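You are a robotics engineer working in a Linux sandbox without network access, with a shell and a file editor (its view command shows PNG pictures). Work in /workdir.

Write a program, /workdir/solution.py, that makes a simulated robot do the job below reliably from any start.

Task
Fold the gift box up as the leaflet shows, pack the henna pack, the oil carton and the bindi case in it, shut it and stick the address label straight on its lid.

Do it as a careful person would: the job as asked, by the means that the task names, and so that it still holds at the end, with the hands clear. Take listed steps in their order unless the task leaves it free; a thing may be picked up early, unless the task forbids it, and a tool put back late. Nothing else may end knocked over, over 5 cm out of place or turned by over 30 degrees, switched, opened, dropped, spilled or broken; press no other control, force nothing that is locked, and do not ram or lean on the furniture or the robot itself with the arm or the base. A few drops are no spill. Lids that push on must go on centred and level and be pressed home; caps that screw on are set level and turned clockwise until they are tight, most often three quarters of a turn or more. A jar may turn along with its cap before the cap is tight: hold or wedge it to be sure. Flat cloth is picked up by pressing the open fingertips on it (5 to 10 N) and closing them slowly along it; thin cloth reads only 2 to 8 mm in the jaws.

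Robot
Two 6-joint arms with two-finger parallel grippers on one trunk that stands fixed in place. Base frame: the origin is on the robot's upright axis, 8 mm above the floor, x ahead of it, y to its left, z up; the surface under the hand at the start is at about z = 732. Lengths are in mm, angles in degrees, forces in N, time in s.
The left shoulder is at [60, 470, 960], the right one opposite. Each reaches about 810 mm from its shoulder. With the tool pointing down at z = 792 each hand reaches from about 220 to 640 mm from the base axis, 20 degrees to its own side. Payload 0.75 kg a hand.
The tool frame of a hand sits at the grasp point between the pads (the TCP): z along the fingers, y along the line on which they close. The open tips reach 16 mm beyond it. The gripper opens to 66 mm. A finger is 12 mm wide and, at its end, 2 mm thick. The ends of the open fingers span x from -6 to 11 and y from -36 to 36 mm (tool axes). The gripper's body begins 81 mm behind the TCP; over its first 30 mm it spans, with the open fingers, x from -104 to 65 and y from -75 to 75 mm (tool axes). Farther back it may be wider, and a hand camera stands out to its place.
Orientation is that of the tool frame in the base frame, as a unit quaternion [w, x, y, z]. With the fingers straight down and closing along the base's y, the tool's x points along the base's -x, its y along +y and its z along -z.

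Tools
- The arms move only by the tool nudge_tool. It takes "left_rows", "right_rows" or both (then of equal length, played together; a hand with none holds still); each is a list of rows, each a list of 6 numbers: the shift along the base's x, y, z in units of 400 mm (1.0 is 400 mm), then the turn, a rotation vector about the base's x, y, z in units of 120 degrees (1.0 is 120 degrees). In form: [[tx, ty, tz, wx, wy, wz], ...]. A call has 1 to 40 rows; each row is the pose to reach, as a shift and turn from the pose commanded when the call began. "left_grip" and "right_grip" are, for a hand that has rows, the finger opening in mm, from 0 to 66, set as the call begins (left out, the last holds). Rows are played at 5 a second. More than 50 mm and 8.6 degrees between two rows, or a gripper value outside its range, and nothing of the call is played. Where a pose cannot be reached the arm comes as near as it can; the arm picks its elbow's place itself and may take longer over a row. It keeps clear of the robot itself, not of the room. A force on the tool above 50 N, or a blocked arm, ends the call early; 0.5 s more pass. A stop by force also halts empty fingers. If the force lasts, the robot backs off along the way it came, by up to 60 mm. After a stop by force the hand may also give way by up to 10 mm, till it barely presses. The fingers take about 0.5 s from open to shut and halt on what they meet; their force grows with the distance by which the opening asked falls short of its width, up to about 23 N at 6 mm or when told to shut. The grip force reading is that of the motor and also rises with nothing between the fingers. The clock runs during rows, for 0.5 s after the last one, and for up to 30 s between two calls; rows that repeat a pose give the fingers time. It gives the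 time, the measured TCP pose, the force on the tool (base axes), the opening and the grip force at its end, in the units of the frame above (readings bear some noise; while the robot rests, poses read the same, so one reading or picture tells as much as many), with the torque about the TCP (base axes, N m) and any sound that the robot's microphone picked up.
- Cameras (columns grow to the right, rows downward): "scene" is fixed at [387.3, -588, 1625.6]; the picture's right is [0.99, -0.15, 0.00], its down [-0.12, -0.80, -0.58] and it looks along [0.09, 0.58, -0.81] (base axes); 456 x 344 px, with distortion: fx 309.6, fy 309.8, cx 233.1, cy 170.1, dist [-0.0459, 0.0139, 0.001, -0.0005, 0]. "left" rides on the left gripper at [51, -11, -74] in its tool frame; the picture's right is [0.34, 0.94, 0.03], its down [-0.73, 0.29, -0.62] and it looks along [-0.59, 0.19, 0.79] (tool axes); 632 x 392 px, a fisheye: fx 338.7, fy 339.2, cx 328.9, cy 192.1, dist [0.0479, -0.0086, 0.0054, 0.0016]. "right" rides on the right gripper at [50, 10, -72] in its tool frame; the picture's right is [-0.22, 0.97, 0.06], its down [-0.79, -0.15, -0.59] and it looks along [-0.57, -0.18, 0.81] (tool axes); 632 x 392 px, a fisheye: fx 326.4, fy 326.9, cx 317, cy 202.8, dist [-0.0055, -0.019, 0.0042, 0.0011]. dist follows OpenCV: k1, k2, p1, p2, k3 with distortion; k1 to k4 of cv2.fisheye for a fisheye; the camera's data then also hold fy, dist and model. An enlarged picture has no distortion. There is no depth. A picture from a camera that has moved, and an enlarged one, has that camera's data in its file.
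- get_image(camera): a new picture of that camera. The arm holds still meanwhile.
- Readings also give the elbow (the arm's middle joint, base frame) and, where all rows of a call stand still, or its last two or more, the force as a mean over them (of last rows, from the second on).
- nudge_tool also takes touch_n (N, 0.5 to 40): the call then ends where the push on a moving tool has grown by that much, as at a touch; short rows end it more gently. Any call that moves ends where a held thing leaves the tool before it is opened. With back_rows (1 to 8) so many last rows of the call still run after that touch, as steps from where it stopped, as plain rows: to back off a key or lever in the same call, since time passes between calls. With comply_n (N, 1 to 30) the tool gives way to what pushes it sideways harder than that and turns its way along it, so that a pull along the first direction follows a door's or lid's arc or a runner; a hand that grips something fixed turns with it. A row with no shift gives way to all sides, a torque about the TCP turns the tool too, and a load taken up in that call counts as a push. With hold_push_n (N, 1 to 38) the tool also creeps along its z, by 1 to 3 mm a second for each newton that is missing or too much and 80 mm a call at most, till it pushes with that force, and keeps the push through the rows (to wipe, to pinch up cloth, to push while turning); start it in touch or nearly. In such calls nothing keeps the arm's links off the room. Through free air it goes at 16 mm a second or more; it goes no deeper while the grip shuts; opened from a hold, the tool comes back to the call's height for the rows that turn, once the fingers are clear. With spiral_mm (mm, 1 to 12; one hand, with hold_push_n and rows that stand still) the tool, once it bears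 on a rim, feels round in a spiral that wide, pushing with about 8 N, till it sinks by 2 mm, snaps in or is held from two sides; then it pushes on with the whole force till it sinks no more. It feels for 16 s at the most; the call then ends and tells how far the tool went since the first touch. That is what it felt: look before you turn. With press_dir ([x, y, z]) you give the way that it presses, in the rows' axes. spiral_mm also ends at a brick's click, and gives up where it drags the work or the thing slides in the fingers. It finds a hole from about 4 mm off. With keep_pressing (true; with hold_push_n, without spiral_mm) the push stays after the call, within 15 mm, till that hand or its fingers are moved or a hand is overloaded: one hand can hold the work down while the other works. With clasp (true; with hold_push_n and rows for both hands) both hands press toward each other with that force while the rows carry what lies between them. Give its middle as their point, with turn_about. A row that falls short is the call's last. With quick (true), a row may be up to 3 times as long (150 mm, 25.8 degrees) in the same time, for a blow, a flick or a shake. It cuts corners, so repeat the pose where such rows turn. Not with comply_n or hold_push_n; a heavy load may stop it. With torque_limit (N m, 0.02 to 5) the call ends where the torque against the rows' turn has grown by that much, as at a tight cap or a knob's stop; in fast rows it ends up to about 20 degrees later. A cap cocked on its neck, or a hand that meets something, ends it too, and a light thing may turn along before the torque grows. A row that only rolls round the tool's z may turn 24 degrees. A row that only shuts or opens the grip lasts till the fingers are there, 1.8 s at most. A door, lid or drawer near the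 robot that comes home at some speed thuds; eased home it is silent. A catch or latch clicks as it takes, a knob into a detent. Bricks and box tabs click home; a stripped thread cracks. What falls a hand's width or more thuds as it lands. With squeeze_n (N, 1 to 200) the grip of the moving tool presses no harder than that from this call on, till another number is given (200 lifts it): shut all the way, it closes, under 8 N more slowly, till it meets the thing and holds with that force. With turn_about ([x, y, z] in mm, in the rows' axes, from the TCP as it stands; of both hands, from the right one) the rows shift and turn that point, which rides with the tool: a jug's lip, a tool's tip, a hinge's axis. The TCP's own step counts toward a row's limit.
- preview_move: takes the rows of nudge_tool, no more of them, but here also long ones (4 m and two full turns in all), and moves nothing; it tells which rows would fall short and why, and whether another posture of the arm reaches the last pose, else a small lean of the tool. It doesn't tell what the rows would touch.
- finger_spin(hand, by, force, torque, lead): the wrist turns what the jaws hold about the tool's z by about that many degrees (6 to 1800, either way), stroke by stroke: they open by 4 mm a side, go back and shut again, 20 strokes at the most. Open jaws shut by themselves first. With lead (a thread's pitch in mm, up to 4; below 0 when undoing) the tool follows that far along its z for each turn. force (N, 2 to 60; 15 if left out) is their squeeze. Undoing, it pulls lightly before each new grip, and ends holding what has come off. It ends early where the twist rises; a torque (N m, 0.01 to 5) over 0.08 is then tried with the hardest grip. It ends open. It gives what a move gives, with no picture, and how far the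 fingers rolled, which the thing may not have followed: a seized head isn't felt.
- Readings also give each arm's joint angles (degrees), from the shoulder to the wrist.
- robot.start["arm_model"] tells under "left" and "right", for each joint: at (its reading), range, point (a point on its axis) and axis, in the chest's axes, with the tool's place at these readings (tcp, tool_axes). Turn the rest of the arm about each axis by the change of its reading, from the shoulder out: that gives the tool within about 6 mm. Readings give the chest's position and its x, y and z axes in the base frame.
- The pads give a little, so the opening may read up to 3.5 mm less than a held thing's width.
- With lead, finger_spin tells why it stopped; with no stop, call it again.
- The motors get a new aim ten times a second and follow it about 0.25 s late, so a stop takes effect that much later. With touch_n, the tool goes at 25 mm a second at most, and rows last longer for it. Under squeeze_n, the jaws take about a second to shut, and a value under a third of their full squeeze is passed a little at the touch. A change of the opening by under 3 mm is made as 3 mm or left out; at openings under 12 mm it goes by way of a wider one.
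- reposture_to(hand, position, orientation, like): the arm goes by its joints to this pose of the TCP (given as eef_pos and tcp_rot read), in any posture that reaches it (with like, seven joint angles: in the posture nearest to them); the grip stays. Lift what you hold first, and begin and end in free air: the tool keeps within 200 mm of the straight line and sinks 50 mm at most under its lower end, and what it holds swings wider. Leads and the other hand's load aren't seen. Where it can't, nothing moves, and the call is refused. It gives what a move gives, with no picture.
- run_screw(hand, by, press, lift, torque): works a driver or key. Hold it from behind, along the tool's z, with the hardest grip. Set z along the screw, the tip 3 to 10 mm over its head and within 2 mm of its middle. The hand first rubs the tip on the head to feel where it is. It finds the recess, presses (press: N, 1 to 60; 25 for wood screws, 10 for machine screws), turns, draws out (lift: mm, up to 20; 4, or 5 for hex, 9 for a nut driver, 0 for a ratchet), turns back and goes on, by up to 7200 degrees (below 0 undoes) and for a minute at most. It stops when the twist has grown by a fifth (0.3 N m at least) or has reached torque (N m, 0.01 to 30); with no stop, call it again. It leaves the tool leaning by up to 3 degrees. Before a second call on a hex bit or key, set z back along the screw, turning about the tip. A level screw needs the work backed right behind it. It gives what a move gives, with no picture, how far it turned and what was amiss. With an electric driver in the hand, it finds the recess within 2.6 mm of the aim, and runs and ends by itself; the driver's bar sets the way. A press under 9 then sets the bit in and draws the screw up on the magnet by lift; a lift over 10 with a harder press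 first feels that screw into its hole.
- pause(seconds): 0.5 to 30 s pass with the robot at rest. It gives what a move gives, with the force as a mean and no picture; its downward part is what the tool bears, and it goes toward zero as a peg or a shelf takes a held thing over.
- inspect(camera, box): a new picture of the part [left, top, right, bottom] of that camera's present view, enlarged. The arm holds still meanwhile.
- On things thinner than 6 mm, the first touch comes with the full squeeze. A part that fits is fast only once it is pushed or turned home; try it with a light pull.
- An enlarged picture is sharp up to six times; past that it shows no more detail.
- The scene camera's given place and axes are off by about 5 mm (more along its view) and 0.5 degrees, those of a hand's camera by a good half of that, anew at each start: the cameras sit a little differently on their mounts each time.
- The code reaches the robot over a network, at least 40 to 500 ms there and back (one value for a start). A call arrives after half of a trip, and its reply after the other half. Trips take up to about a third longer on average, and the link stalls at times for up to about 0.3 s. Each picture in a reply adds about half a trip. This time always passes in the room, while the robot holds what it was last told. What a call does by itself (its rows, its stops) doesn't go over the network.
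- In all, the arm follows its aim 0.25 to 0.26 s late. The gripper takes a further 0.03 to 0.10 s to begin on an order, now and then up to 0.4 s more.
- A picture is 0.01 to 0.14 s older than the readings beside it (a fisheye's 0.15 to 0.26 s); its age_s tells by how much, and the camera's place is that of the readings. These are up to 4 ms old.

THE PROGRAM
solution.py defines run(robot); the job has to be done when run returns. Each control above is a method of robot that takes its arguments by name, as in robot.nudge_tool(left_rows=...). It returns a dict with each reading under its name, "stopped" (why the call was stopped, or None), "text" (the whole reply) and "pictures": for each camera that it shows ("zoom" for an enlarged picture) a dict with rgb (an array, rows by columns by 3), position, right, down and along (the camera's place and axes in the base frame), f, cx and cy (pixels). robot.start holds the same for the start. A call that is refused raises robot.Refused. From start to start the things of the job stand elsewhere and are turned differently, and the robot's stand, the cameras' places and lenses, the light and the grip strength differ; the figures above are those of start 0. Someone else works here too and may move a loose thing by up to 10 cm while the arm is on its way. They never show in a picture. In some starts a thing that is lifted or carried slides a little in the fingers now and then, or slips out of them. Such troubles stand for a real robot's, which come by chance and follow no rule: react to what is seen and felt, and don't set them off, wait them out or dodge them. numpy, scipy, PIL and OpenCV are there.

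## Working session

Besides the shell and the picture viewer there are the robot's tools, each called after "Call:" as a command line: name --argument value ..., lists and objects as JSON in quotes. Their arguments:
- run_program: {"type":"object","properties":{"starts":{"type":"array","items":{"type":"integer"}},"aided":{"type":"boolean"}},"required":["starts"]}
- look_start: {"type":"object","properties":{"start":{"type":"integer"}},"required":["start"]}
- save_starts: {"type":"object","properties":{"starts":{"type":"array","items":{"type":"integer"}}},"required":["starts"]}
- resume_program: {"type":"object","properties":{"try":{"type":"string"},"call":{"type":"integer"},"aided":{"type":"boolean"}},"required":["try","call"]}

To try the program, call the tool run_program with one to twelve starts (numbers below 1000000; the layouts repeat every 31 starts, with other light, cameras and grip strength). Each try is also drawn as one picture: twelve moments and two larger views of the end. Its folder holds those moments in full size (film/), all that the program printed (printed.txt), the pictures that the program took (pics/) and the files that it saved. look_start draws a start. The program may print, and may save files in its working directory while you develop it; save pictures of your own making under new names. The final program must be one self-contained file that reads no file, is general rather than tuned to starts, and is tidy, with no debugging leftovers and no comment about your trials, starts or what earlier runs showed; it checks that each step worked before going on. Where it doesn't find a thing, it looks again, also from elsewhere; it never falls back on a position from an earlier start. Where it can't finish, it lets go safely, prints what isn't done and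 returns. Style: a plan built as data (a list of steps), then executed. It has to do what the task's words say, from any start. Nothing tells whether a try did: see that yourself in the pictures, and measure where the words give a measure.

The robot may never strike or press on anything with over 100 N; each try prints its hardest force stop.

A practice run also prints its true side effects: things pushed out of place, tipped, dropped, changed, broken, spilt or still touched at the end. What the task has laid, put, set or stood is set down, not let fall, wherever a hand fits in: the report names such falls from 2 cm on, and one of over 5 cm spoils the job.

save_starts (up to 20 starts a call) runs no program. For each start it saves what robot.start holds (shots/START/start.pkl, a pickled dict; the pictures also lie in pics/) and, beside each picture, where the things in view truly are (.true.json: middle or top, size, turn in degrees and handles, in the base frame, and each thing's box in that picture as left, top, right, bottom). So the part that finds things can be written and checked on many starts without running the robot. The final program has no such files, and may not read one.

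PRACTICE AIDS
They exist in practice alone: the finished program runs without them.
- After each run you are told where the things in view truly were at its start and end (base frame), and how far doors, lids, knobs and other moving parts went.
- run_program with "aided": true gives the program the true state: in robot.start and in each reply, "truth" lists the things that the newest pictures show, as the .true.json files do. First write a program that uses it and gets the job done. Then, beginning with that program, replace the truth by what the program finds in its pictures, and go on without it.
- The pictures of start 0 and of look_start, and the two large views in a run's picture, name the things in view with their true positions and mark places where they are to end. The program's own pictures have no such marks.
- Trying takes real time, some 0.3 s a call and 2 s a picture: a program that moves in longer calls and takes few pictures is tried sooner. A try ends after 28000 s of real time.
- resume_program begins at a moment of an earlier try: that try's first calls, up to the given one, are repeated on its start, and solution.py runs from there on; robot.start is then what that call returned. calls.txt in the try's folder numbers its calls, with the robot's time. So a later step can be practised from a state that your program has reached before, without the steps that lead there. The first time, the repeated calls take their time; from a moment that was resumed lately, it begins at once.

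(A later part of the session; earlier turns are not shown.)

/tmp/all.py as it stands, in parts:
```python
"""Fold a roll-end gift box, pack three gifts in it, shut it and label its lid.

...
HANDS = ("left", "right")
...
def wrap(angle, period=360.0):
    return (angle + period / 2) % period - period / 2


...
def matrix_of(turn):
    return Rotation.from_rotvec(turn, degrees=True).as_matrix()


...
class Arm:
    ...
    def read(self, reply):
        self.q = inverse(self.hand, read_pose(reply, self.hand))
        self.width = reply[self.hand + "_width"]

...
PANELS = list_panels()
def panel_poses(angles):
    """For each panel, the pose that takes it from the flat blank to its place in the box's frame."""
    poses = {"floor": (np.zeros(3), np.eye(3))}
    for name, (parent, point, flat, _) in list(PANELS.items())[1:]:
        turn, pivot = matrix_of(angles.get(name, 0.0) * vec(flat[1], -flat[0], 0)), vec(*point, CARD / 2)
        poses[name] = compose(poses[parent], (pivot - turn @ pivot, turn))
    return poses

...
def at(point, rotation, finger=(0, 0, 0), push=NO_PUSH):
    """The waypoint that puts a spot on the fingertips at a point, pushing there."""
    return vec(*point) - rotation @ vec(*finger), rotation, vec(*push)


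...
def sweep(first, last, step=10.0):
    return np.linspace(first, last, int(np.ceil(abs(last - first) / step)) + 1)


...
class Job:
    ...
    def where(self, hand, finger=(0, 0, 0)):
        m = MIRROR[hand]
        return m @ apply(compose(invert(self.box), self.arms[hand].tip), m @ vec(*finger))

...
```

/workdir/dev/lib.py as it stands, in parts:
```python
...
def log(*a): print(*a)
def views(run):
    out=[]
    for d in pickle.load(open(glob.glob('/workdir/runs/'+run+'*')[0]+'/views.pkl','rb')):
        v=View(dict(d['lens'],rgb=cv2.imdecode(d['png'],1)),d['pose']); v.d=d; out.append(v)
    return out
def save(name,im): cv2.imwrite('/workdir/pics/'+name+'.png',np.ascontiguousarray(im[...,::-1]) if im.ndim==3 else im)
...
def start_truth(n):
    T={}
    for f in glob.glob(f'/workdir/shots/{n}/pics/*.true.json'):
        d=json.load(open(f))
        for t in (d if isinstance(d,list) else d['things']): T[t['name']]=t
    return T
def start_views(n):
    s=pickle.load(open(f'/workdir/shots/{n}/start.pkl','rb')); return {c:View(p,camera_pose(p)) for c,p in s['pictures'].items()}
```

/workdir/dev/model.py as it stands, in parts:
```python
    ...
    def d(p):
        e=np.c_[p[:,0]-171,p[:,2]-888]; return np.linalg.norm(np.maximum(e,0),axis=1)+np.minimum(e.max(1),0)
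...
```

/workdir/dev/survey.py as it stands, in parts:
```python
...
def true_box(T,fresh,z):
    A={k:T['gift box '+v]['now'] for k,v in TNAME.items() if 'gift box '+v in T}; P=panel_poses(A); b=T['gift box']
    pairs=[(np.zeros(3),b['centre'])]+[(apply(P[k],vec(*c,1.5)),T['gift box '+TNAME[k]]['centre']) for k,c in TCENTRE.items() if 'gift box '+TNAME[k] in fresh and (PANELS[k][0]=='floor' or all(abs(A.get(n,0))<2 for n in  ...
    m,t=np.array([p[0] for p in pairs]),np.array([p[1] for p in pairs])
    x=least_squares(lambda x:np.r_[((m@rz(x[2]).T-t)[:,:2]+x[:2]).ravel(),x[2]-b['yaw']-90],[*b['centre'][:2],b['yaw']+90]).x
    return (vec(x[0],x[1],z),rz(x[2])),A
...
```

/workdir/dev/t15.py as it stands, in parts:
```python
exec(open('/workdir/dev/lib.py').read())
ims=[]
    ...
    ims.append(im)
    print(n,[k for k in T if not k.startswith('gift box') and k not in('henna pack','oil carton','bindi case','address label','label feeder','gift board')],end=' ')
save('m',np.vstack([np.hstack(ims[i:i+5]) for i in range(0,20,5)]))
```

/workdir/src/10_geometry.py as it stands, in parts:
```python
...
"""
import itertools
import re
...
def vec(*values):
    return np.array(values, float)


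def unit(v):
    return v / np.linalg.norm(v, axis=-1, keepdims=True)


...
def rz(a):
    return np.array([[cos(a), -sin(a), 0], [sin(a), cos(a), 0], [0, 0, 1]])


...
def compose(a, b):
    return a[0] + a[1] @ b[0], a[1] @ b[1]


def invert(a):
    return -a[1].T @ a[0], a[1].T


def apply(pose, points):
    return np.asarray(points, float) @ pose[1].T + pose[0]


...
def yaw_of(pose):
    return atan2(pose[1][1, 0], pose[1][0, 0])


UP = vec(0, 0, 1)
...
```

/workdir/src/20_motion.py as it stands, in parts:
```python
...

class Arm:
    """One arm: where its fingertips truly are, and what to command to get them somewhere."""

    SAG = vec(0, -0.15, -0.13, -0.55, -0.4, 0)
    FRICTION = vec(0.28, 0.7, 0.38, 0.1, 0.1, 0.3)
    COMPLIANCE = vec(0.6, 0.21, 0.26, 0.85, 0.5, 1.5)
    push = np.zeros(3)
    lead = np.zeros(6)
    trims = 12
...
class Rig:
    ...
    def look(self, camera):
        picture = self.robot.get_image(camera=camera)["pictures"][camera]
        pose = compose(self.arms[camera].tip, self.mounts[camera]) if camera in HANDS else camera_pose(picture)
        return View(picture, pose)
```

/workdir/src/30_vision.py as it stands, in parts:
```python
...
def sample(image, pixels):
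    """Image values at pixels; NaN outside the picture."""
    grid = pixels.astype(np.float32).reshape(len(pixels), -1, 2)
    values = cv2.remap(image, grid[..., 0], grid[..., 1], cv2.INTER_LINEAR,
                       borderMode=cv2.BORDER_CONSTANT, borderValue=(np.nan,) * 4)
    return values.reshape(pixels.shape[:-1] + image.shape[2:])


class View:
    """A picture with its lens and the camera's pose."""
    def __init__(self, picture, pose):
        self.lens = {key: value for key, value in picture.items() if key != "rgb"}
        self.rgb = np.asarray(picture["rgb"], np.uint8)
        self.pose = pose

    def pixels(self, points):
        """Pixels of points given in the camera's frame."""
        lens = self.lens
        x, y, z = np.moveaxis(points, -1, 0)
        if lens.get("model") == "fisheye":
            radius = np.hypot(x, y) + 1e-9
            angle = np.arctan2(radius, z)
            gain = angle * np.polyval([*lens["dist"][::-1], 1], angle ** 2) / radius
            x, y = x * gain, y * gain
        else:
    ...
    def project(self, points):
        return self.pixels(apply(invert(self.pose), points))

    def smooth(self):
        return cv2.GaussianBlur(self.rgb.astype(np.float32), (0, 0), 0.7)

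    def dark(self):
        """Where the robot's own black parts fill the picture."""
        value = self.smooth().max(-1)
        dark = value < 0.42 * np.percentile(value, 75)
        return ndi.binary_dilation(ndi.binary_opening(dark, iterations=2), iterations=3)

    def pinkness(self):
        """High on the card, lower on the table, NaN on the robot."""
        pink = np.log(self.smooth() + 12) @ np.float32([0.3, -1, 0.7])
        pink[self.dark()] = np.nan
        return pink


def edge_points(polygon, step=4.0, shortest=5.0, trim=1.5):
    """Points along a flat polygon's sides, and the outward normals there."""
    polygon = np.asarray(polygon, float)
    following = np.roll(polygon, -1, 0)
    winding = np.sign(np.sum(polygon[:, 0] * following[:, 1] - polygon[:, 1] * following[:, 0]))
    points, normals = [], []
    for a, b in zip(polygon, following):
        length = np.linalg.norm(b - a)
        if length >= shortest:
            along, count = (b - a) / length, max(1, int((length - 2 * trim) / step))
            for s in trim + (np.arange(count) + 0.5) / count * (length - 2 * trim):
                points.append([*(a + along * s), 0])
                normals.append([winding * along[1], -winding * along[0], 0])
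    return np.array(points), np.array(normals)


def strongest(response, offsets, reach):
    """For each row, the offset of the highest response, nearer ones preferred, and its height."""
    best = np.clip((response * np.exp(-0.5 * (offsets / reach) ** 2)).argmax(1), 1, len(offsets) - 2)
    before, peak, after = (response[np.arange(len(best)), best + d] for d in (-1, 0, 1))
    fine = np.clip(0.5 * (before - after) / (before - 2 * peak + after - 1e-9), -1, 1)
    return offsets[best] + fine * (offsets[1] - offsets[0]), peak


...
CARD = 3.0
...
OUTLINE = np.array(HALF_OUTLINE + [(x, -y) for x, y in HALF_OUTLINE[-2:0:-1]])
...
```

View /workdir/pics/m.png

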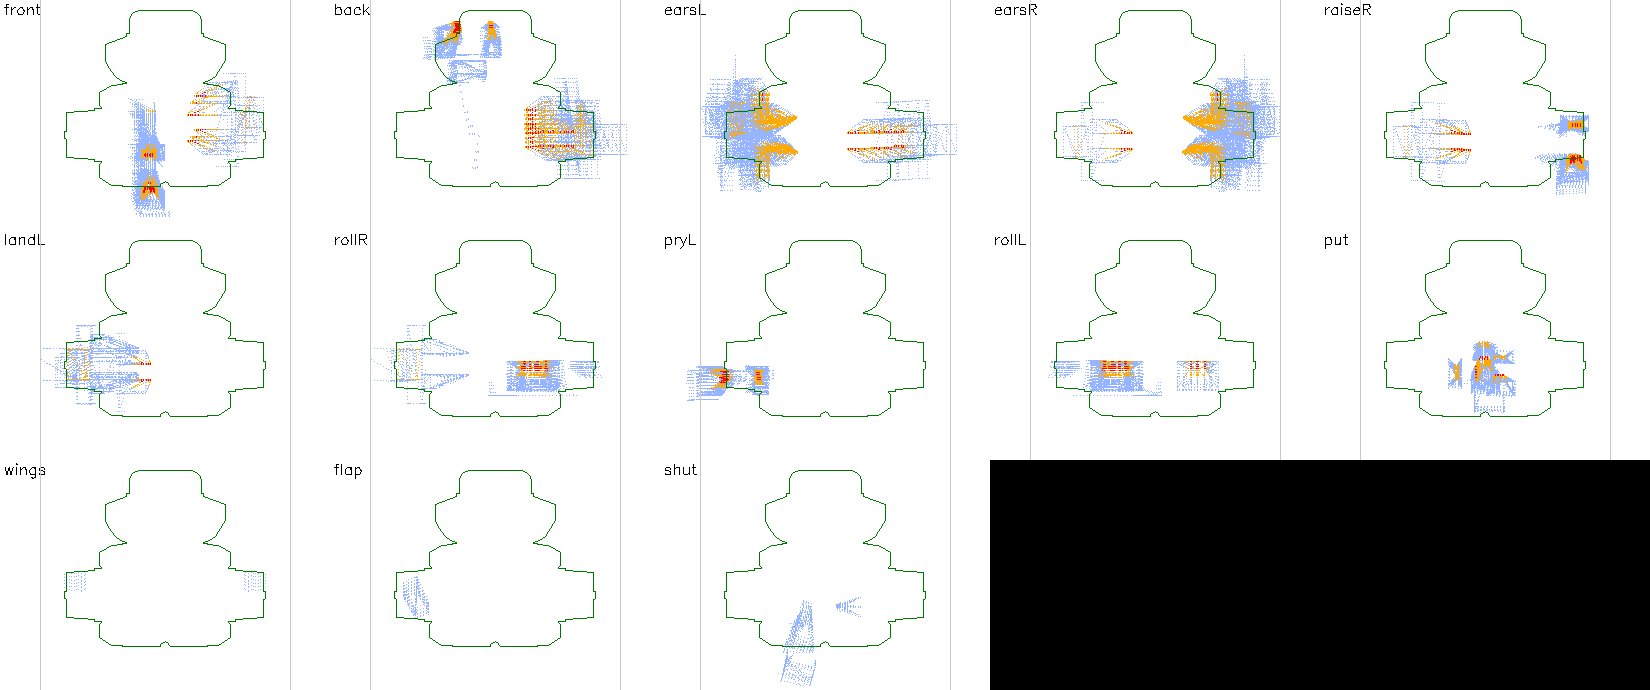

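```bash
cd /workdir && python3 - <<'E'
s=open('src/30_vision.py').read()
s=s.replace('''        pink[self.dark()] = np.nan
        return pink
''','''        pink[self.dark()] = np.nan
        return pink

    @functools.cached_property
    def tint(self):
        """Red and blue against green, on a log scale; NaN on the robot."""
        tint = np.log(self.smooth() + 12) @ np.float32([[1, 0], [-1, -1], [0, 1]])
        tint[self.dark()] = np.nan
        return tint

    @functools.cached_property
    def slopes(self):
        return np.dstack([ndi.gaussian_filter(self.tint, (0.9, 0.9, 0), order, truncate=2.3) for order in ((0, 1, 0), (1, 0, 0))])

    def rims(self, points, outward, tangents):
        """Pixels of points on edges, and the unit vectors across these edges, outward."""
        pixels = self.project(points)
        across = unit(self.project(points + tangents) - pixels) @ np.array([[0, 1], [-1, 0]])
        return pixels, across * np.sign(np.sum(across * (self.project(points + outward) - pixels), -1, keepdims=True))

    def fading(self, pixels, across, offsets):
        """How steeply the card's pink fades outward, at offsets from each pixel."""
        slopes = sample(self.slopes, pixels[:, None] + across[:, None] * offsets[:, None])
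        drop = -slopes[..., :2] * across[:, None, :1] - slopes[..., 2:] * across[:, None, 1:]
        return np.linalg.norm(np.maximum(drop, 0), axis=-1)
''')
open('src/30_vision.py','w').write(s)
s=open('src/10_geometry.py').read().replace('import itertools','import functools\nimport itertools'); open('src/10_geometry.py','w').write(s)
E
cat > src/37_track.py <<'E'


def within(polygon, points):
    """Which points lie inside a flat polygon."""
    a = np.asarray(polygon, float)
    b, x, y = np.roll(a, -1, 0), points[:, :1], points[:, 1:2]
    crossings = ((a[:, 1] > y) != (b[:, 1] > y)) & (x < a[:, 0] + (y - a[:, 1]) * (b[:, 0] - a[:, 0]) / (b[:, 1] - a[:, 1] + 1e-9))
    return crossings.sum(1) % 2 == 1


class Edges:
    """Those points on the panels' rims at which a view should show pink card ending."""

    RIMS = [edge_points(outline, 5, 4) for *_, outline in PANELS.values()]
    PANEL = np.concatenate([np.full(len(points), i) for i, (points, _) in enumerate(RIMS)])
    POINTS, OUTWARD = (np.vstack(column) for column in zip(*RIMS))
    CUT = ~within(OUTLINE, POINTS + OUTWARD) | ((np.abs(np.abs(POINTS[:, 0]) - 53.3) < 1.1) & (np.abs(POINTS[:, 1]) > 88))
    CLEAR = 0.022

    def __init__(self, view, box, angles):
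        self.view = view
        poses = [compose(box, pose) for pose in panel_poses(angles).values()]
        eyes = np.array([apply(invert(pose), view.pose[0]) for pose in poses])
        sight = unit(eyes[self.PANEL] - self.POINTS)
        self.points, self.use = self.POINTS + CARD * UP * (sight[:, 2:] > 0), slice(None)
        points, outward, _ = self.placed(box, angles)
        hidden, backed = np.abs(sight[:, 2]) < 0.15, np.zeros(len(points), bool)
        for i, (pose, eye, (*_, outline)) in enumerate(zip(poses, eyes, PANELS.values())):
            for reach in (-1.5, 3.5):
                ray = apply(invert(pose), points + reach * outward) - eye
                share = (CARD * (eye[2] > 0) - eye[2]) / (ray[:, 2] + 1e-9)
                hit = within(outline, eye + share[:, None] * ray) & (share > 0) & (self.PANEL != i)
                hidden |= hit & ((1 - share) * np.linalg.norm(ray, axis=1) > 1)
                backed |= hit & (reach > 0)
        cut_face = self.CUT & (np.sum(sight * self.OUTWARD, 1) > 0.3)
        self.use = np.flatnonzero(~hidden & (cut_face | ~backed) & (apply(invert(view.pose), points)[:, 2] > 20))

    def placed(self, box, angles):
        positions, rotations = (np.array(column)[self.PANEL[self.use]] for column in zip(*panel_poses(angles).values()))
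        points, outward, tangents = (np.einsum("nij,nj->ni", box[1] @ rotations, v[self.use])
                                     for v in (self.points, self.OUTWARD, np.cross(UP, self.OUTWARD)))
        return points + apply(box, positions), outward, tangents

    def evidence(self, pixels, across, slack=2.0):
        """Above 0 for each pixel at which the edge shows, below 0 where it is missing."""
        fading = self.view.fading(pixels, across, np.arange(-slack, slack + 0.1)).max(1)
        return np.nan_to_num(np.clip(fading / self.CLEAR - 1, -0.6, 0.6))


def agreement(views, box, angles, slack=2.0):
    """For each panel, how far the pictures bear out a state of the box, in points on its rim."""
    total = np.zeros(len(PANELS))
    for view in views:
        edges = Edges(view, box, angles)
        if len(edges.use):
            np.add.at(total, Edges.PANEL[edges.use], edges.evidence(*view.rims(*edges.placed(box, angles)), slack) / 0.6)
    return total


def refine_box(views, box, angles, free, reaches=(12, 8, 5, 3, 3)):
    """Fit the box's place and the angles of the free panels to the nearest edges."""
    def state(x):
        return (box[0] + vec(*x[:2], 0), rz(x[2]) @ box[1]), dict(angles, **{name: angles.get(name, 0) + d for name, d in zip(free, x[3:])})

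    x = np.zeros(3 + len(free))
    for reach in reaches:
        matches, offsets = [], np.arange(-reach - 1, reach + 1.01, 0.5)
        for view in views:
            edges = Edges(view, *state(x))
            if len(edges.use):
                pixels, across = view.rims(*edges.placed(*state(x)))
                shift, strength = strongest(np.sqrt(np.nan_to_num(view.fading(pixels, across, offsets))), offsets, reach)
                found = strength ** 2 > Edges.CLEAR
                edges.use = edges.use[found]
                matches.append((edges, (pixels + across * shift[:, None])[found], across[found]))

        def misfit(x):
            rows = [np.sum((edges.view.project(edges.placed(*state(x))[0]) - target) * across, 1) for edges, target, across in matches]
            return np.concatenate(rows + [x / 8])

        x = least_squares(misfit, x, loss="cauchy", f_scale=max(0.8, reach / 5), max_nfev=6).x
    return state(x)


def track_box(views, box, angles, ranges):
    """The box's place and its panels' angles, of which those named may lie anywhere in their ranges."""
    for _ in range(2):
        box, angles = refine_box(views, box, angles, [], (12, 7, 4))
        for name, (low, high) in ranges.items():
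            best = max(sweep(low, high, 5), key=lambda a: agreement(views, box, dict(angles, **{name: a})).sum() - abs(a - angles.get(name, 0)) / 40)
            angles = dict(angles, **{name: best})
    return refine_box(views, box, angles, list(ranges), (5, 3, 3))
E
cat > dev/t18.py <<'E'
exec(open('/workdir/dev/lib.py').read())
import time
ims=[]; rng=np.random.default_rng(0)
def edge_overlay(v,box,A,k=1):
    im=cv2.resize(v.rgb,None,fx=k,fy=k); e=Edges(v,box,A); p,a=v.rims(*e.placed(box,A)); ev=e.evidence(p,a)
    for (x,y),q in zip((p+.5)*k-.5,ev): cv2.circle(im,(int(round(x)),int(round(y))),1,(0,255,0) if q>0 else (0,0,255) if q<0 else (128,128,128),-1)
    return im
FB={'front':(0,110),'back':(0,110),'lid':(-10,20)}; EL={'left front ear':(0,120),'left back ear':(0,120)}; ER={'right front ear':(0,120),'right back ear':(0,120)}
for run,calls,R in (('023',(64,66),{'front':(0,110)}),('025',(90,92),FB),('025',(104,106),{**FB,**EL}),('030',(123,125),{**FB,**ER}),('041',(198,200),{**FB,**EL}),('049',(248,250),{'lid':(-10,20)}),('049',(248,254),{'lid':(-10,20)}),('051',(336,338),{'lid':(-10,20),'left wing':(0,120),'right wing':(0,120)}),('052',(373,),{})):
    V=[v for v in views(run) if v.d['call'] in calls]; v=V[-1]
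    box,A=true_box(v.d['truth'],v.d['fresh'],744.69)
    g=(box[0]+vec(*rng.uniform(-6,6,2),0),rz(rng.uniform(-3,3))@box[1]); A0=dict(A,**{k:A[k]+rng.uniform(-6,6) for k in R})
    t=time.time(); b,a=track_box(V,g,A0,R)
    print(run,calls,'%.1fs'%(time.time()-t),(b[0]-box[0])[:2],'%.1f'%(yaw_of(b)-yaw_of(box)),' '.join('%s %.0f/%.0f'%(k,a[k],A[k]) for k in R),'ag %.0f'%agreement(V,b,a).sum())
    ims+=[edge_overlay(v,b,a)[::-1,::-1][60:,60:572] for v in V]
ims=[ims[i] for i in (2,3,6,7,10,11,14,15,16)]
save('m',np.vstack([np.hstack(ims[i:i+3]) for i in range(0,9,3)]))
E
python3 dev/t18.py
```

```text
023 (64, 66) 0.9s [2.46 2.04] 0.0 front 83/82 ag 300
025 (90, 92) 1.6s [2.34 1.71] 0.1 front 82/82 back 81/81 lid 4/4 ag 241
025 (104, 106) 2.8s [2.25 1.51] -0.0 front 77/77 back 76/75 lid -0/3 left front ear 88/85 left back ear 81/79 ag 204
030 (123, 125) 2.8s [1.71 1.57] 0.6 front 75/74 back 72/72 lid 2/3 right front ear 87/84 right back ear 79/77 ag 211
041 (198, 200) 2.8s [2.28 1.83] 0.2 front 89/88 back 90/88 lid -3/1 left front ear 105/99 left back ear 89/86 ag 193
049 (248, 250) 0.5s [3.13 1.37] 0.1 lid 2/2 ag 186
049 (248, 254) 0.5s [2.37 0.85] 0.1 lid 1/2 ag 181
051 (336, 338) 1.7s [2.13 1.36] 0.6 lid 2/1 left wing 91/88 right wing 87/82 ag 243
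052 (373,) 0.1s [2.71 1.85] -0.1  ag 95
```

View /workdir/pics/m.png

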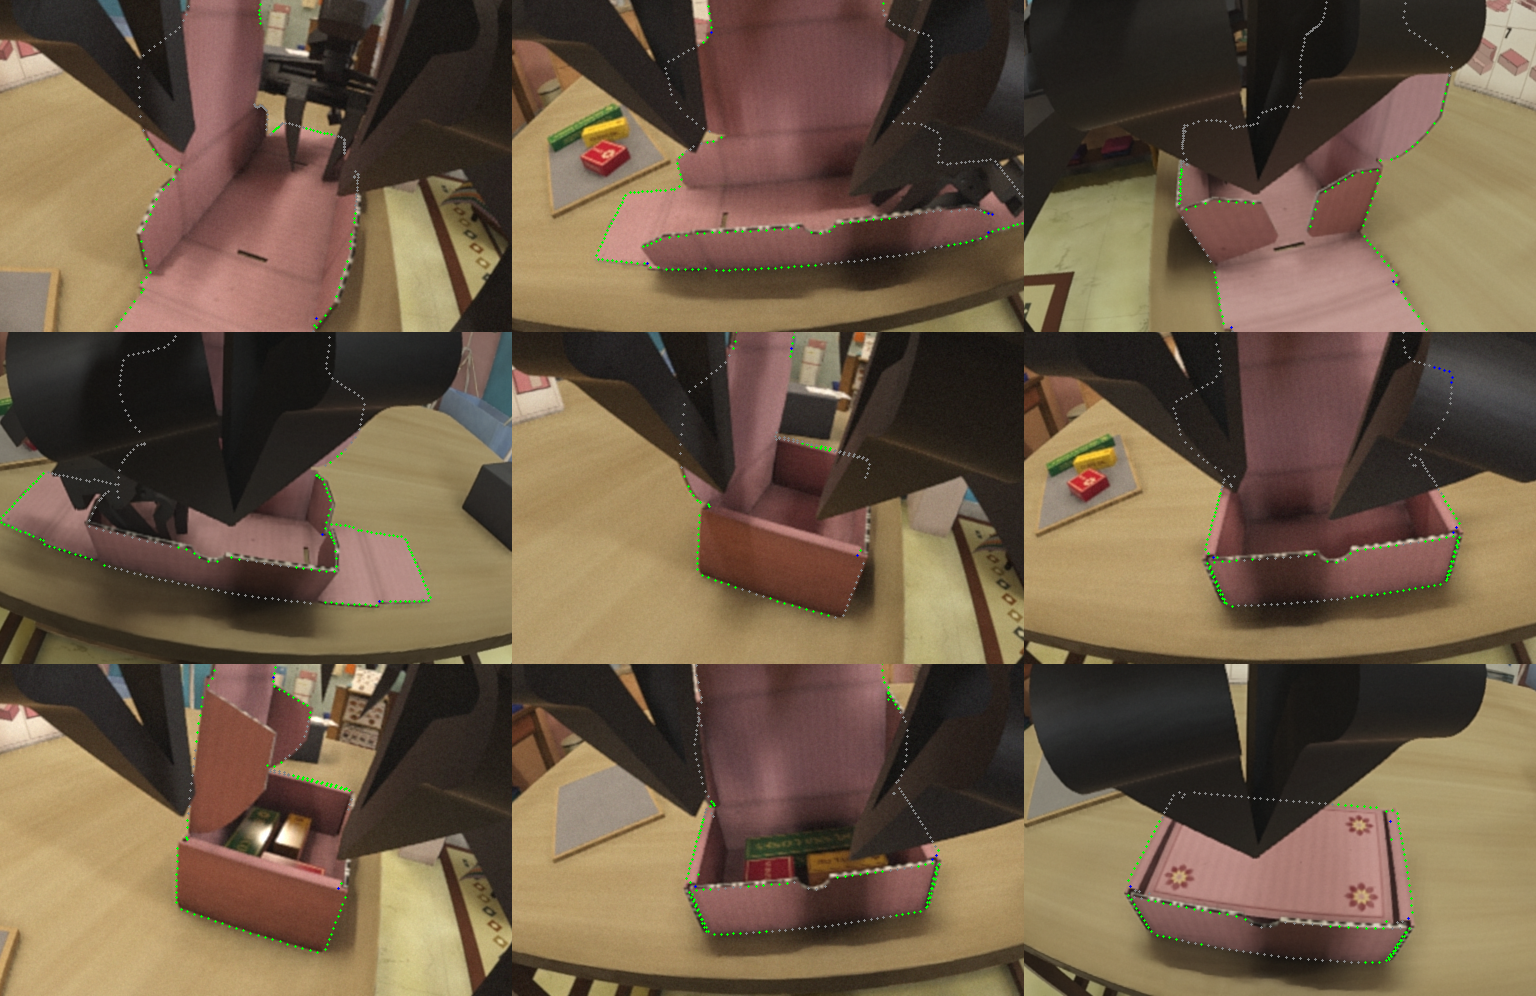

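```bash
cd /workdir && cat > dev/t19.py <<'E'
exec(open('/workdir/dev/lib.py').read())
S={}
for n in range(20):
    T=start_truth(n); V=start_views(n); z=T['gift box']['centre'][2]
    if n<20: print(T['gift board']['size'],T['label feeder']['size'][:3],T['address label']['size'][:2],T['address label']['centre'][2]-z,end=' | ' if n%2==0 else '\n')
    for k,v in V.items():
        L=np.log(v.smooth()+12); f=np.dstack([L[...,0]-L[...,1],L[...,2]-L[...,1],L[...,1]]); 
        def top(t,s=.35,dz=None):
            g=np.array(list(itertools.product(np.linspace(-s,s,7),np.linspace(-s,s,7),[.5])))*t['size']
            return apply((vec(*t['centre']),rz(t['yaw'])),g)
        P={m:top(T[m]) for m in ('henna pack','oil carton','bindi case','gift board','address label','gift box inside') if m in T}
        P['table']=P['gift box inside']+vec(190,-170,0)
        for m,p in P.items():
            px=v.project(p); s=sample(f,px[:,None])[:,0]
            if np.isnan(s).any() or (m!='henna pack' and sample(v.dark().astype(np.float32),px[:,None]).mean()>.3): continue
            S.setdefault(m,[]).append(np.median(s,0))
im=np.full((620,900,3),255,np.uint8)
for m,c in zip(S,[(0,150,0),(230,200,0),(255,0,0),(120,120,120),(0,0,255),(255,100,200),(140,80,20)]):
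    c=dict(zip(('henna pack','oil carton','bindi case','gift board','address label','gift box inside','table'),[(0,150,0),(230,200,0),(255,0,0),(120,120,120),(0,0,255),(255,100,200),(140,80,20)]))[m]
    for u,w,l in S[m]: cv2.circle(im,(int(330+u*350),int(90-w*350)),3,c,-1)
for a in np.arange(-1.5,1.6,.5):
    cv2.line(im,(int(330+a*350),0),(int(330+a*350),620),(200,200,200)); cv2.line(im,(0,int(90-a*350)),(900,int(90-a*350)),(200,200,200)); cv2.putText(im,'%.1f'%a,(int(332+a*350),12),0,.4,(0,0,0)); cv2.putText(im,'%.1f'%a,(2,int(88-a*350)),0,.4,(0,0,0))
save('m',im)
E
python3 dev/t19.py
```

```text
Traceback (most recent call last):
  File "/workdir/dev/t19.py", line 5, in <module>
    if n<20: print(T['gift board']['size'],T['label feeder']['size'][:3],T['address label']['size'][:2],T['address label']['centre'][2]-z,end=' | ' if n%2==0 else '\n')
                   ~^^^^^^^^^^^^^^
KeyError: 'gift board'
```

View /workdir/pics/m.png

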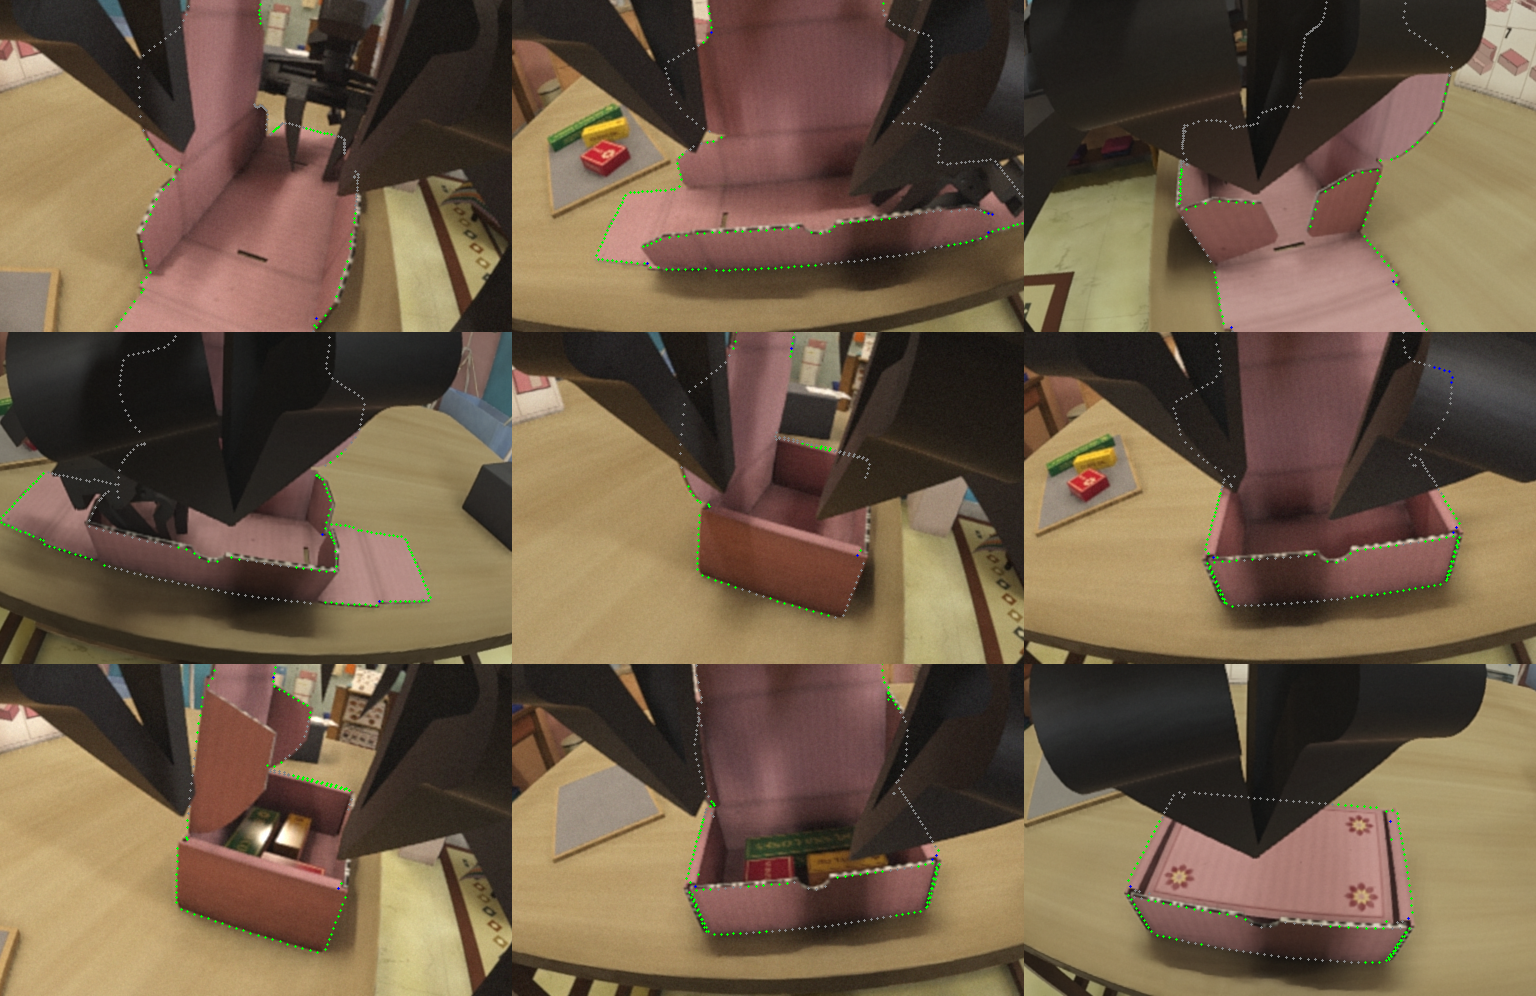

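```bash
cd /workdir && python3 - <<'E'
s=open('dev/t19.py').read()
s=s.replace("print(T['gift board']['size'],T['label feeder']['size'][:3],T['address label']['size'][:2],T['address label']['centre'][2]-z,end=' | ' if n%2==0 else '\\n')","print(*T['address label']['size'][:2],T['address label']['centre'][2]-z,end=' | ')")
s=s.replace("        P['table']","        P['gift board']=top(dict(T['bindi case'],size=[90,80,-16]),.5)[np.r_[0:7,42:49]]\n        P['table']")
s=s.replace("save('m',im)","save('m',cv2.resize(im,None,fx=.8,fy=.8,interpolation=cv2.INTER_AREA))")
open('dev/t19.py','w').write(s)
E
python3 dev/t19.py; python3 -c "
import pickle
print(pickle.loads(pickle.load(open('/workdir/runs/049_start1/states.pkl','rb'))['sides'])['truth']['gift board'])"
```

```text
55.0 78.0 74.0 | {'name': 'gift board', 'centre': [562.0, 313.0, 747.0], 'size': [155.0, 239.0, 8.0], 'yaw': -58.0, 'tilt': 0, 'foot_top_z': [743.0, 751.0]}Traceback (most recent call last):
  File "/workdir/dev/t19.py", line 11, in <module>
    P={m:top(T[m]) for m in ('henna pack','oil carton','bindi case','gift board','address label','gift box inside') if m in T}
         ~~~^^^^^^
  File "/workdir/dev/t19.py", line 9, in top
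    g=np.array(list(itertools.product(np.linspace(-s,s,7),np.linspace(-s,s,7),[.5])))*t['size']
      ~~~~~~~~~~~~~~~~~~~~~~~~~~~~~~~~~~~~~~~~~~~~~~~~~~~~~~~~~~~~~~~~~~~~~~~~~~~~~~~^~~~~~~~~~
ValueError: operands could not be broadcast together with shapes (49,3) (2,) 
```

```bash
cd /workdir && sed -i "s/\*t\['size'\]$/*(list(t['size'])+[0])[:3]/; s/vec(\*t\['centre'\])/vec(*t.get('centre',t.get('top')))/" dev/t19.py && python3 dev/t19.py
```

```text
55.0 78.0 74.0 | 55.0 78.0 73.0 | 55.0 78.0 74.0 | 55.0 78.0 74.0 | 55.0 78.0 73.0 | 55.0 78.0 73.0 | 55.0 78.0 74.0 | 55.0 78.0 73.0 | 55.0 78.0 74.0 | 55.0 78.0 74.0 | 55.0 78.0 74.0 | 55.0 78.0 74.0 | 55.0 78.0 74.0 | 55.0 78.0 73.0 | 55.0 78.0 74.0 | 55.0 78.0 74.0 | 55.0 78.0 73.0 | 55.0 78.0 74.0 | 55.0 78.0 74.0 | 55.0 78.0 74.0 | 
```

View /workdir/pics/m.png

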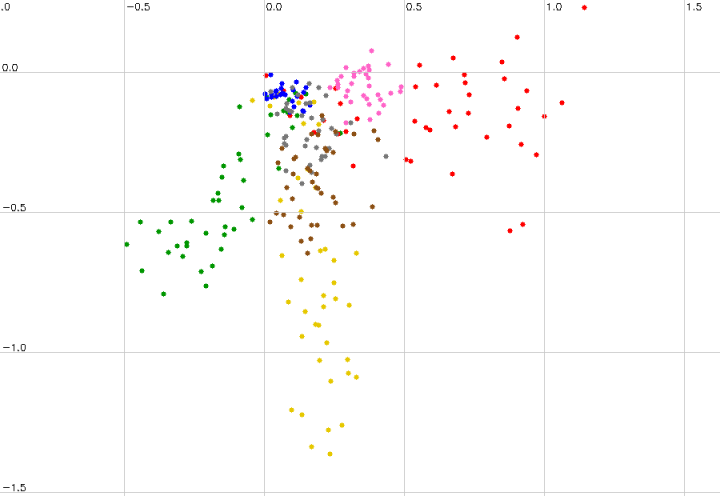

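```bash
cd /workdir && cat > src/38_things.py <<'E'


# ---------------------------------------------------------------- the gifts, their board and the label

BOARD, LABEL = "gift board", "address label"
FEEDER_HEIGHT = 75.0
USUAL_SIZES = {"henna pack": vec(125, 30, 17), "bindi case": vec(50, 40, 16), "oil carton": vec(70, 24, 22),
               BOARD: vec(232, 148, 8), LABEL: vec(78, 55, 0.2)}
CORNERS = np.array(list(itertools.product((-0.5, 0.5), repeat=3)))


@functools.lru_cache(maxsize=40)
def likeness(view, name):
    """Per pixel: 1 where the colour is the thing's, -1 where it is not, 0 where that cannot be told."""
    levels = np.log(view.smooth() + 12)
    red, blue, light = levels[..., 0] - levels[..., 1], levels[..., 2] - levels[..., 1], levels.min(-1)
    open_view = ~view.dark()
    gifts = {"henna pack": np.minimum(-0.03 - red, -0.15 - blue) / 0.07, "bindi case": (red - 0.62) / 0.12,
             "oil carton": np.minimum((-0.7 - blue) / 0.12, (0.3 - np.abs(red - 0.25)) / 0.05)}
    any_gift = np.max(list(gifts.values()), 0) > 0
    white = (light - np.median(light[open_view]) - 0.45) / 0.1
    if name in gifts:
        score, unknown = gifts[name], (any_gift | (white > 0) | ~open_view) & (gifts[name] < 0) | (levels.max(-1) < 3.6)
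    elif name == BOARD:
        score, unknown = (blue - red - np.median((blue - red)[open_view]) - 0.12) / 0.05, ndi.binary_dilation(any_gift, iterations=3) | ~open_view
    else:
        filled = cv2.morphologyEx(light + 0.5 * (blue - red), cv2.MORPH_CLOSE, np.ones((5, 5)))
        low, high = np.percentile(filled[open_view], (50, 99))
        score, unknown = (filled - (low + high) / 2) / (0.2 * (high - low)), False
    return np.where(unknown | view.fingers, 0, np.clip(score, -1, 1)).astype(np.float32)


class Block:
    """A thing with square corners: its pose, with x along its longest side, and its size."""

    def __init__(self, name, pose, size):
        self.name, self.pose, self.size = name, pose, size

    @property
    def corners(self):
        return apply(self.pose, CORNERS * self.size)

    def changed(self, x):
        """Shifted, turned and grown in its own axes; it grows upward from where it rests."""
        return Block(self.name, compose(self.pose, (x[:3] + x[8] / 2 * UP, matrix_of(x[3:6]))), self.size + x[6:])

    def outline(self, view):
        """Points on its outline in a view, as blends of its corners, and the outward normals there."""
        pixels = view.project(self.corners)
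        hull = cv2.convexHull(pixels.astype(np.float32), returnPoints=False)[:, 0]
        blends, normals = [], []
        for i, j in zip(hull, np.roll(hull, -1)):
            side = pixels[j] - pixels[i]
            for share in np.linspace(0, 1, int(min(np.linalg.norm(side) / 5, 24)) + 1)[1:-1]:
                blends.append(np.eye(8)[i] * (1 - share) + np.eye(8)[j] * share)
                normals.append(unit(vec(side[1], -side[0])))
        return np.reshape(blends, (-1, 8)), np.reshape(normals, (-1, 2))


def search_block(views, name, bottom, near=(450, 0), radius=700):
    """The likeliest place of a thing that lies at a height, and how like it that place looks, up to 1."""
    size = USUAL_SIZES[name]
    cell = size[1] / 10
    xs, ys = np.arange(120, 800, cell), np.arange(-680, 680, cell)
    ground = np.stack([*np.meshgrid(xs, ys, indexing="ij"), np.full((len(xs), len(ys)), bottom + size[2])], -1)
    seen = np.nan_to_num([sample(likeness(view, name), view.project(ground)) for view in views])
    seen = seen.sum(0) / np.maximum(np.abs(seen).sum(0), 0.6 * len(views))
    half = int(0.6 * np.linalg.norm(size) / cell) + 2
    grid, found = cell * np.moveaxis(np.mgrid[-half:half + 1, -half:half + 1], 0, -1), []
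    allowed = (np.linalg.norm(ground[..., :2] - near[:2], axis=-1) < radius).astype(np.uint8)
    for yaw in range(-90, 90, 6):
        beyond = (np.abs(grid @ rz(yaw)[:2, :2]) - size[:2] / 2).max(-1) / cell
        inside, around = beyond < 0, (beyond > 1) & (beyond < 3)
        scores = cv2.filter2D(seen, -1, inside / inside.sum()) - cv2.filter2D(np.maximum(seen, 0), -1, around / around.sum())
        _, score, _, (j, i) = cv2.minMaxLoc(scores, allowed)
        found.append((score, xs[i], ys[j], yaw))
    score, x, y, yaw = max(found)
    return Block(name, (vec(x, y, bottom + size[2] / 2), rz(yaw)), size), score


def fit_block(views, guess, spread, reaches=(22, 14, 8, 5, 4)):
    """Fit a thing to its outline in the views; gives it and the share of the outline that agrees."""
    x, spread = np.zeros(9), vec(*spread)
    for reach in reaches:
        matches, offsets, count = [], np.arange(-reach - 4, reach + 4.01, 0.5), 0
        for view in views:
            block = guess.changed(x * spread)
            blends, normals = block.outline(view)
            if len(blends):
                pixels = view.project(blends @ block.corners)
                sums = np.nan_to_num(sample(likeness(view, guess.name), pixels[:, None] + normals[:, None] * offsets[:, None])).cumsum(1)
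                rows, best = np.arange(len(sums)), sums[:, 8:-8].argmax(1) + 8
                found = sums[rows, best] - np.maximum(sums[rows, best - 8], sums[rows, best + 8]) > 3
                matches.append((view, blends[found], (pixels + normals * (offsets[best, None] + 0.25))[found], normals[found]))
                count += len(blends)

        def misfit(x):
            corners = guess.changed(x * spread).corners
            return np.concatenate([np.sum((view.project(blends @ corners) - target) * normals, 1) for view, blends, target, normals in matches] + [x] * 4)

        fit = least_squares(misfit, x, loss="cauchy", f_scale=max(1, reach / 4), max_nfev=8)
        x = fit.x
    return guess.changed(x * spread), np.sum(np.abs(fit.fun[:-36]) < 2.5) / max(count, 1)
E
python3 - <<'E'
s=open('/workdir/src/30_vision.py').read()
s=s.replace('''        self.pose = pose

    def pixels''','''        self.pose = pose
        self.fingers = np.zeros(self.rgb.shape[:2], bool)

    def hide(self, points):
        """Mark what a convex part of a hand covers."""
        seen = apply(invert(self.pose), points)
        if np.sum(seen[:, 2] > 2) > 2:
            hull = cv2.convexHull(np.round(self.pixels(seen[seen[:, 2] > 2])).astype(np.int32))
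            self.fingers |= cv2.fillConvexPoly(np.zeros(self.fingers.shape, np.uint8), hull, 1) > 0

    def pixels''')
open('/workdir/src/30_vision.py','w').write(s)
s=open('/workdir/src/20_motion.py').read()
s=s.replace('''        return View(picture, pose)''','''        view = View(picture, pose)
        for arm in self.arms.values():
            for finger in finger_shapes(arm.width):
                view.hide(apply(arm.tip, finger))
        return view''')
s=s.replace('''class Arm:''','''def finger_shapes(width):
    """Points round each finger, in the fingertips' frame."""
    ends = [[(x, y + width / 2, z) for x in xs for y in (-1, thick)] for xs, thick, z in (((-6, 11), 3, 1), ((-25, 19), 24, -55))]
    points = np.linspace(*ends, 5).reshape(-1, 3)
    return points, points * (1, -1, 1)


class Arm:''')
open('/workdir/src/20_motion.py','w').write(s)
s=open('/workdir/dev/lib.py').read()
s=s.replace("v.d=d; out.append(v)","v.d=d; out.append(v); [v.hide(apply(d['tips'][h],f)) for h in HANDS for f in finger_shapes(d['widths'][h])] if 'widths' in d else 0")
s+='''
def draw_block(im,v,b,col=(0,255,255)):
    c=b.corners
    for i,j in itertools.combinations(range(8),2):
        if i^j in(1,2,4): cv2.polylines(im,[np.round(v.project(np.linspace(c[i],c[j],8))*8).astype(np.int32)],False,col,1,cv2.LINE_AA,3)
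def edge_overlay(v,box,A,k=1,im=None):
    im=cv2.resize(v.rgb,None,fx=k,fy=k) if im is None else im; e=Edges(v,box,A)
    if not len(e.use): return im
    p,a=v.rims(*e.placed(box,A)); ev=e.evidence(p,a)
    for (x,y),q in zip((p+.5)*k-.5,ev): cv2.circle(im,(int(round(x)),int(round(y))),1,(0,255,0) if q>0 else (0,0,255) if q<0 else (128,128,128),-1)
    return im
def grid(ims,cols,scale=1):
    ims=list(ims)
    while len(ims)%cols: ims.append(ims[0]*0)
    save('m',cv2.resize(np.vstack([np.hstack(ims[i:i+cols]) for i in range(0,len(ims),cols)]),None,fx=scale,fy=scale,interpolation=cv2.INTER_AREA))
'''
open('/workdir/dev/lib.py','w').write(s)
E
cat > dev/t20.py <<'E'
exec(open('/workdir/dev/lib.py').read())
import time
ims=[]; G=('henna pack','bindi case','oil carton')
def goods(V,z):
    out=[]
    for g in G:
        b,s=search_block(V,g,z+8,(450,320),330); b,a=fit_block(V,b,(15,15,1,0,0,20,6,3,2)); out.append((b,s,a))
    b,s=search_block(V,BOARD,z,np.mean([o[0].pose[0] for o in out],0),60); b,a=fit_block(V,b,(20,20,0,0,0,10,15,10,0)); out.append((b,s,a))
    return out
V=[v for v in views('025') if v.d['call'] in(92,)]+[v for v in views('049') if v.d['call']==250]; T=V[0].d['truth']; t=time.time()
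for b,s,a in goods(V,744.69): print(b.name,b.pose[0]-T[b.name]['centre'],b.size,T[b.name]['size'],'%.1f %.2f %.2f'%(wrap(yaw_of(b.pose)-T[b.name]['yaw'],90),s,a))
V=views('053')[:2]+views('052')[1:]; b,s=search_block(V,LABEL,819.7); b,a=fit_block(V,b,(15,15,3,0,0,10,0,0,0)); print(b.pose[0],yaw_of(b.pose),s,a,time.time()-t)
for n in range(20):
    T=start_truth(n); v=start_views(n)['left']; im=v.rgb.copy(); out=goods([v],T['gift box']['centre'][2])
    for b,s,a in out: draw_block(im,v,b)
    c=np.clip(v.project(out[3][0].pose[0]),(130,110),(502,282)).astype(int); im=im[c[1]-110:c[1]+110,c[0]-130:c[0]+130].copy()
    cv2.putText(im,'%d '%n+' '.join('%.0f/%.0f'%(10*s,10*a) for b,s,a in out),(2,14),0,.5,(0,0,255),2); ims.append(im)
grid(ims,7)
E
python3 dev/t20.py
```

```text
henna pack [-1.77 -2.08  1.91] [124.99  29.21  16.28] [125.0, 30.0, 17.0] -1.7 0.67 0.69
bindi case [1.28 0.61 1.26] [49.9  38.89 15.08] [53.0, 43.0, 17.0] -1.6 0.50 0.90
oil carton [28.22 -5.88  2.74] [69.63 23.96 22.  ] [66.0, 22.0, 21.0] 19.1 0.63 0.37
gift board [12.45  7.19  1.69] [229.31 142.22   8.  ] [155.0, 239.0, 8.0] -0.1 0.33 0.63
[ 568.37 -321.35  847.85] -87.59239796270522 0.5566430687904358 0.15966386554621848 1.64068603515625
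```

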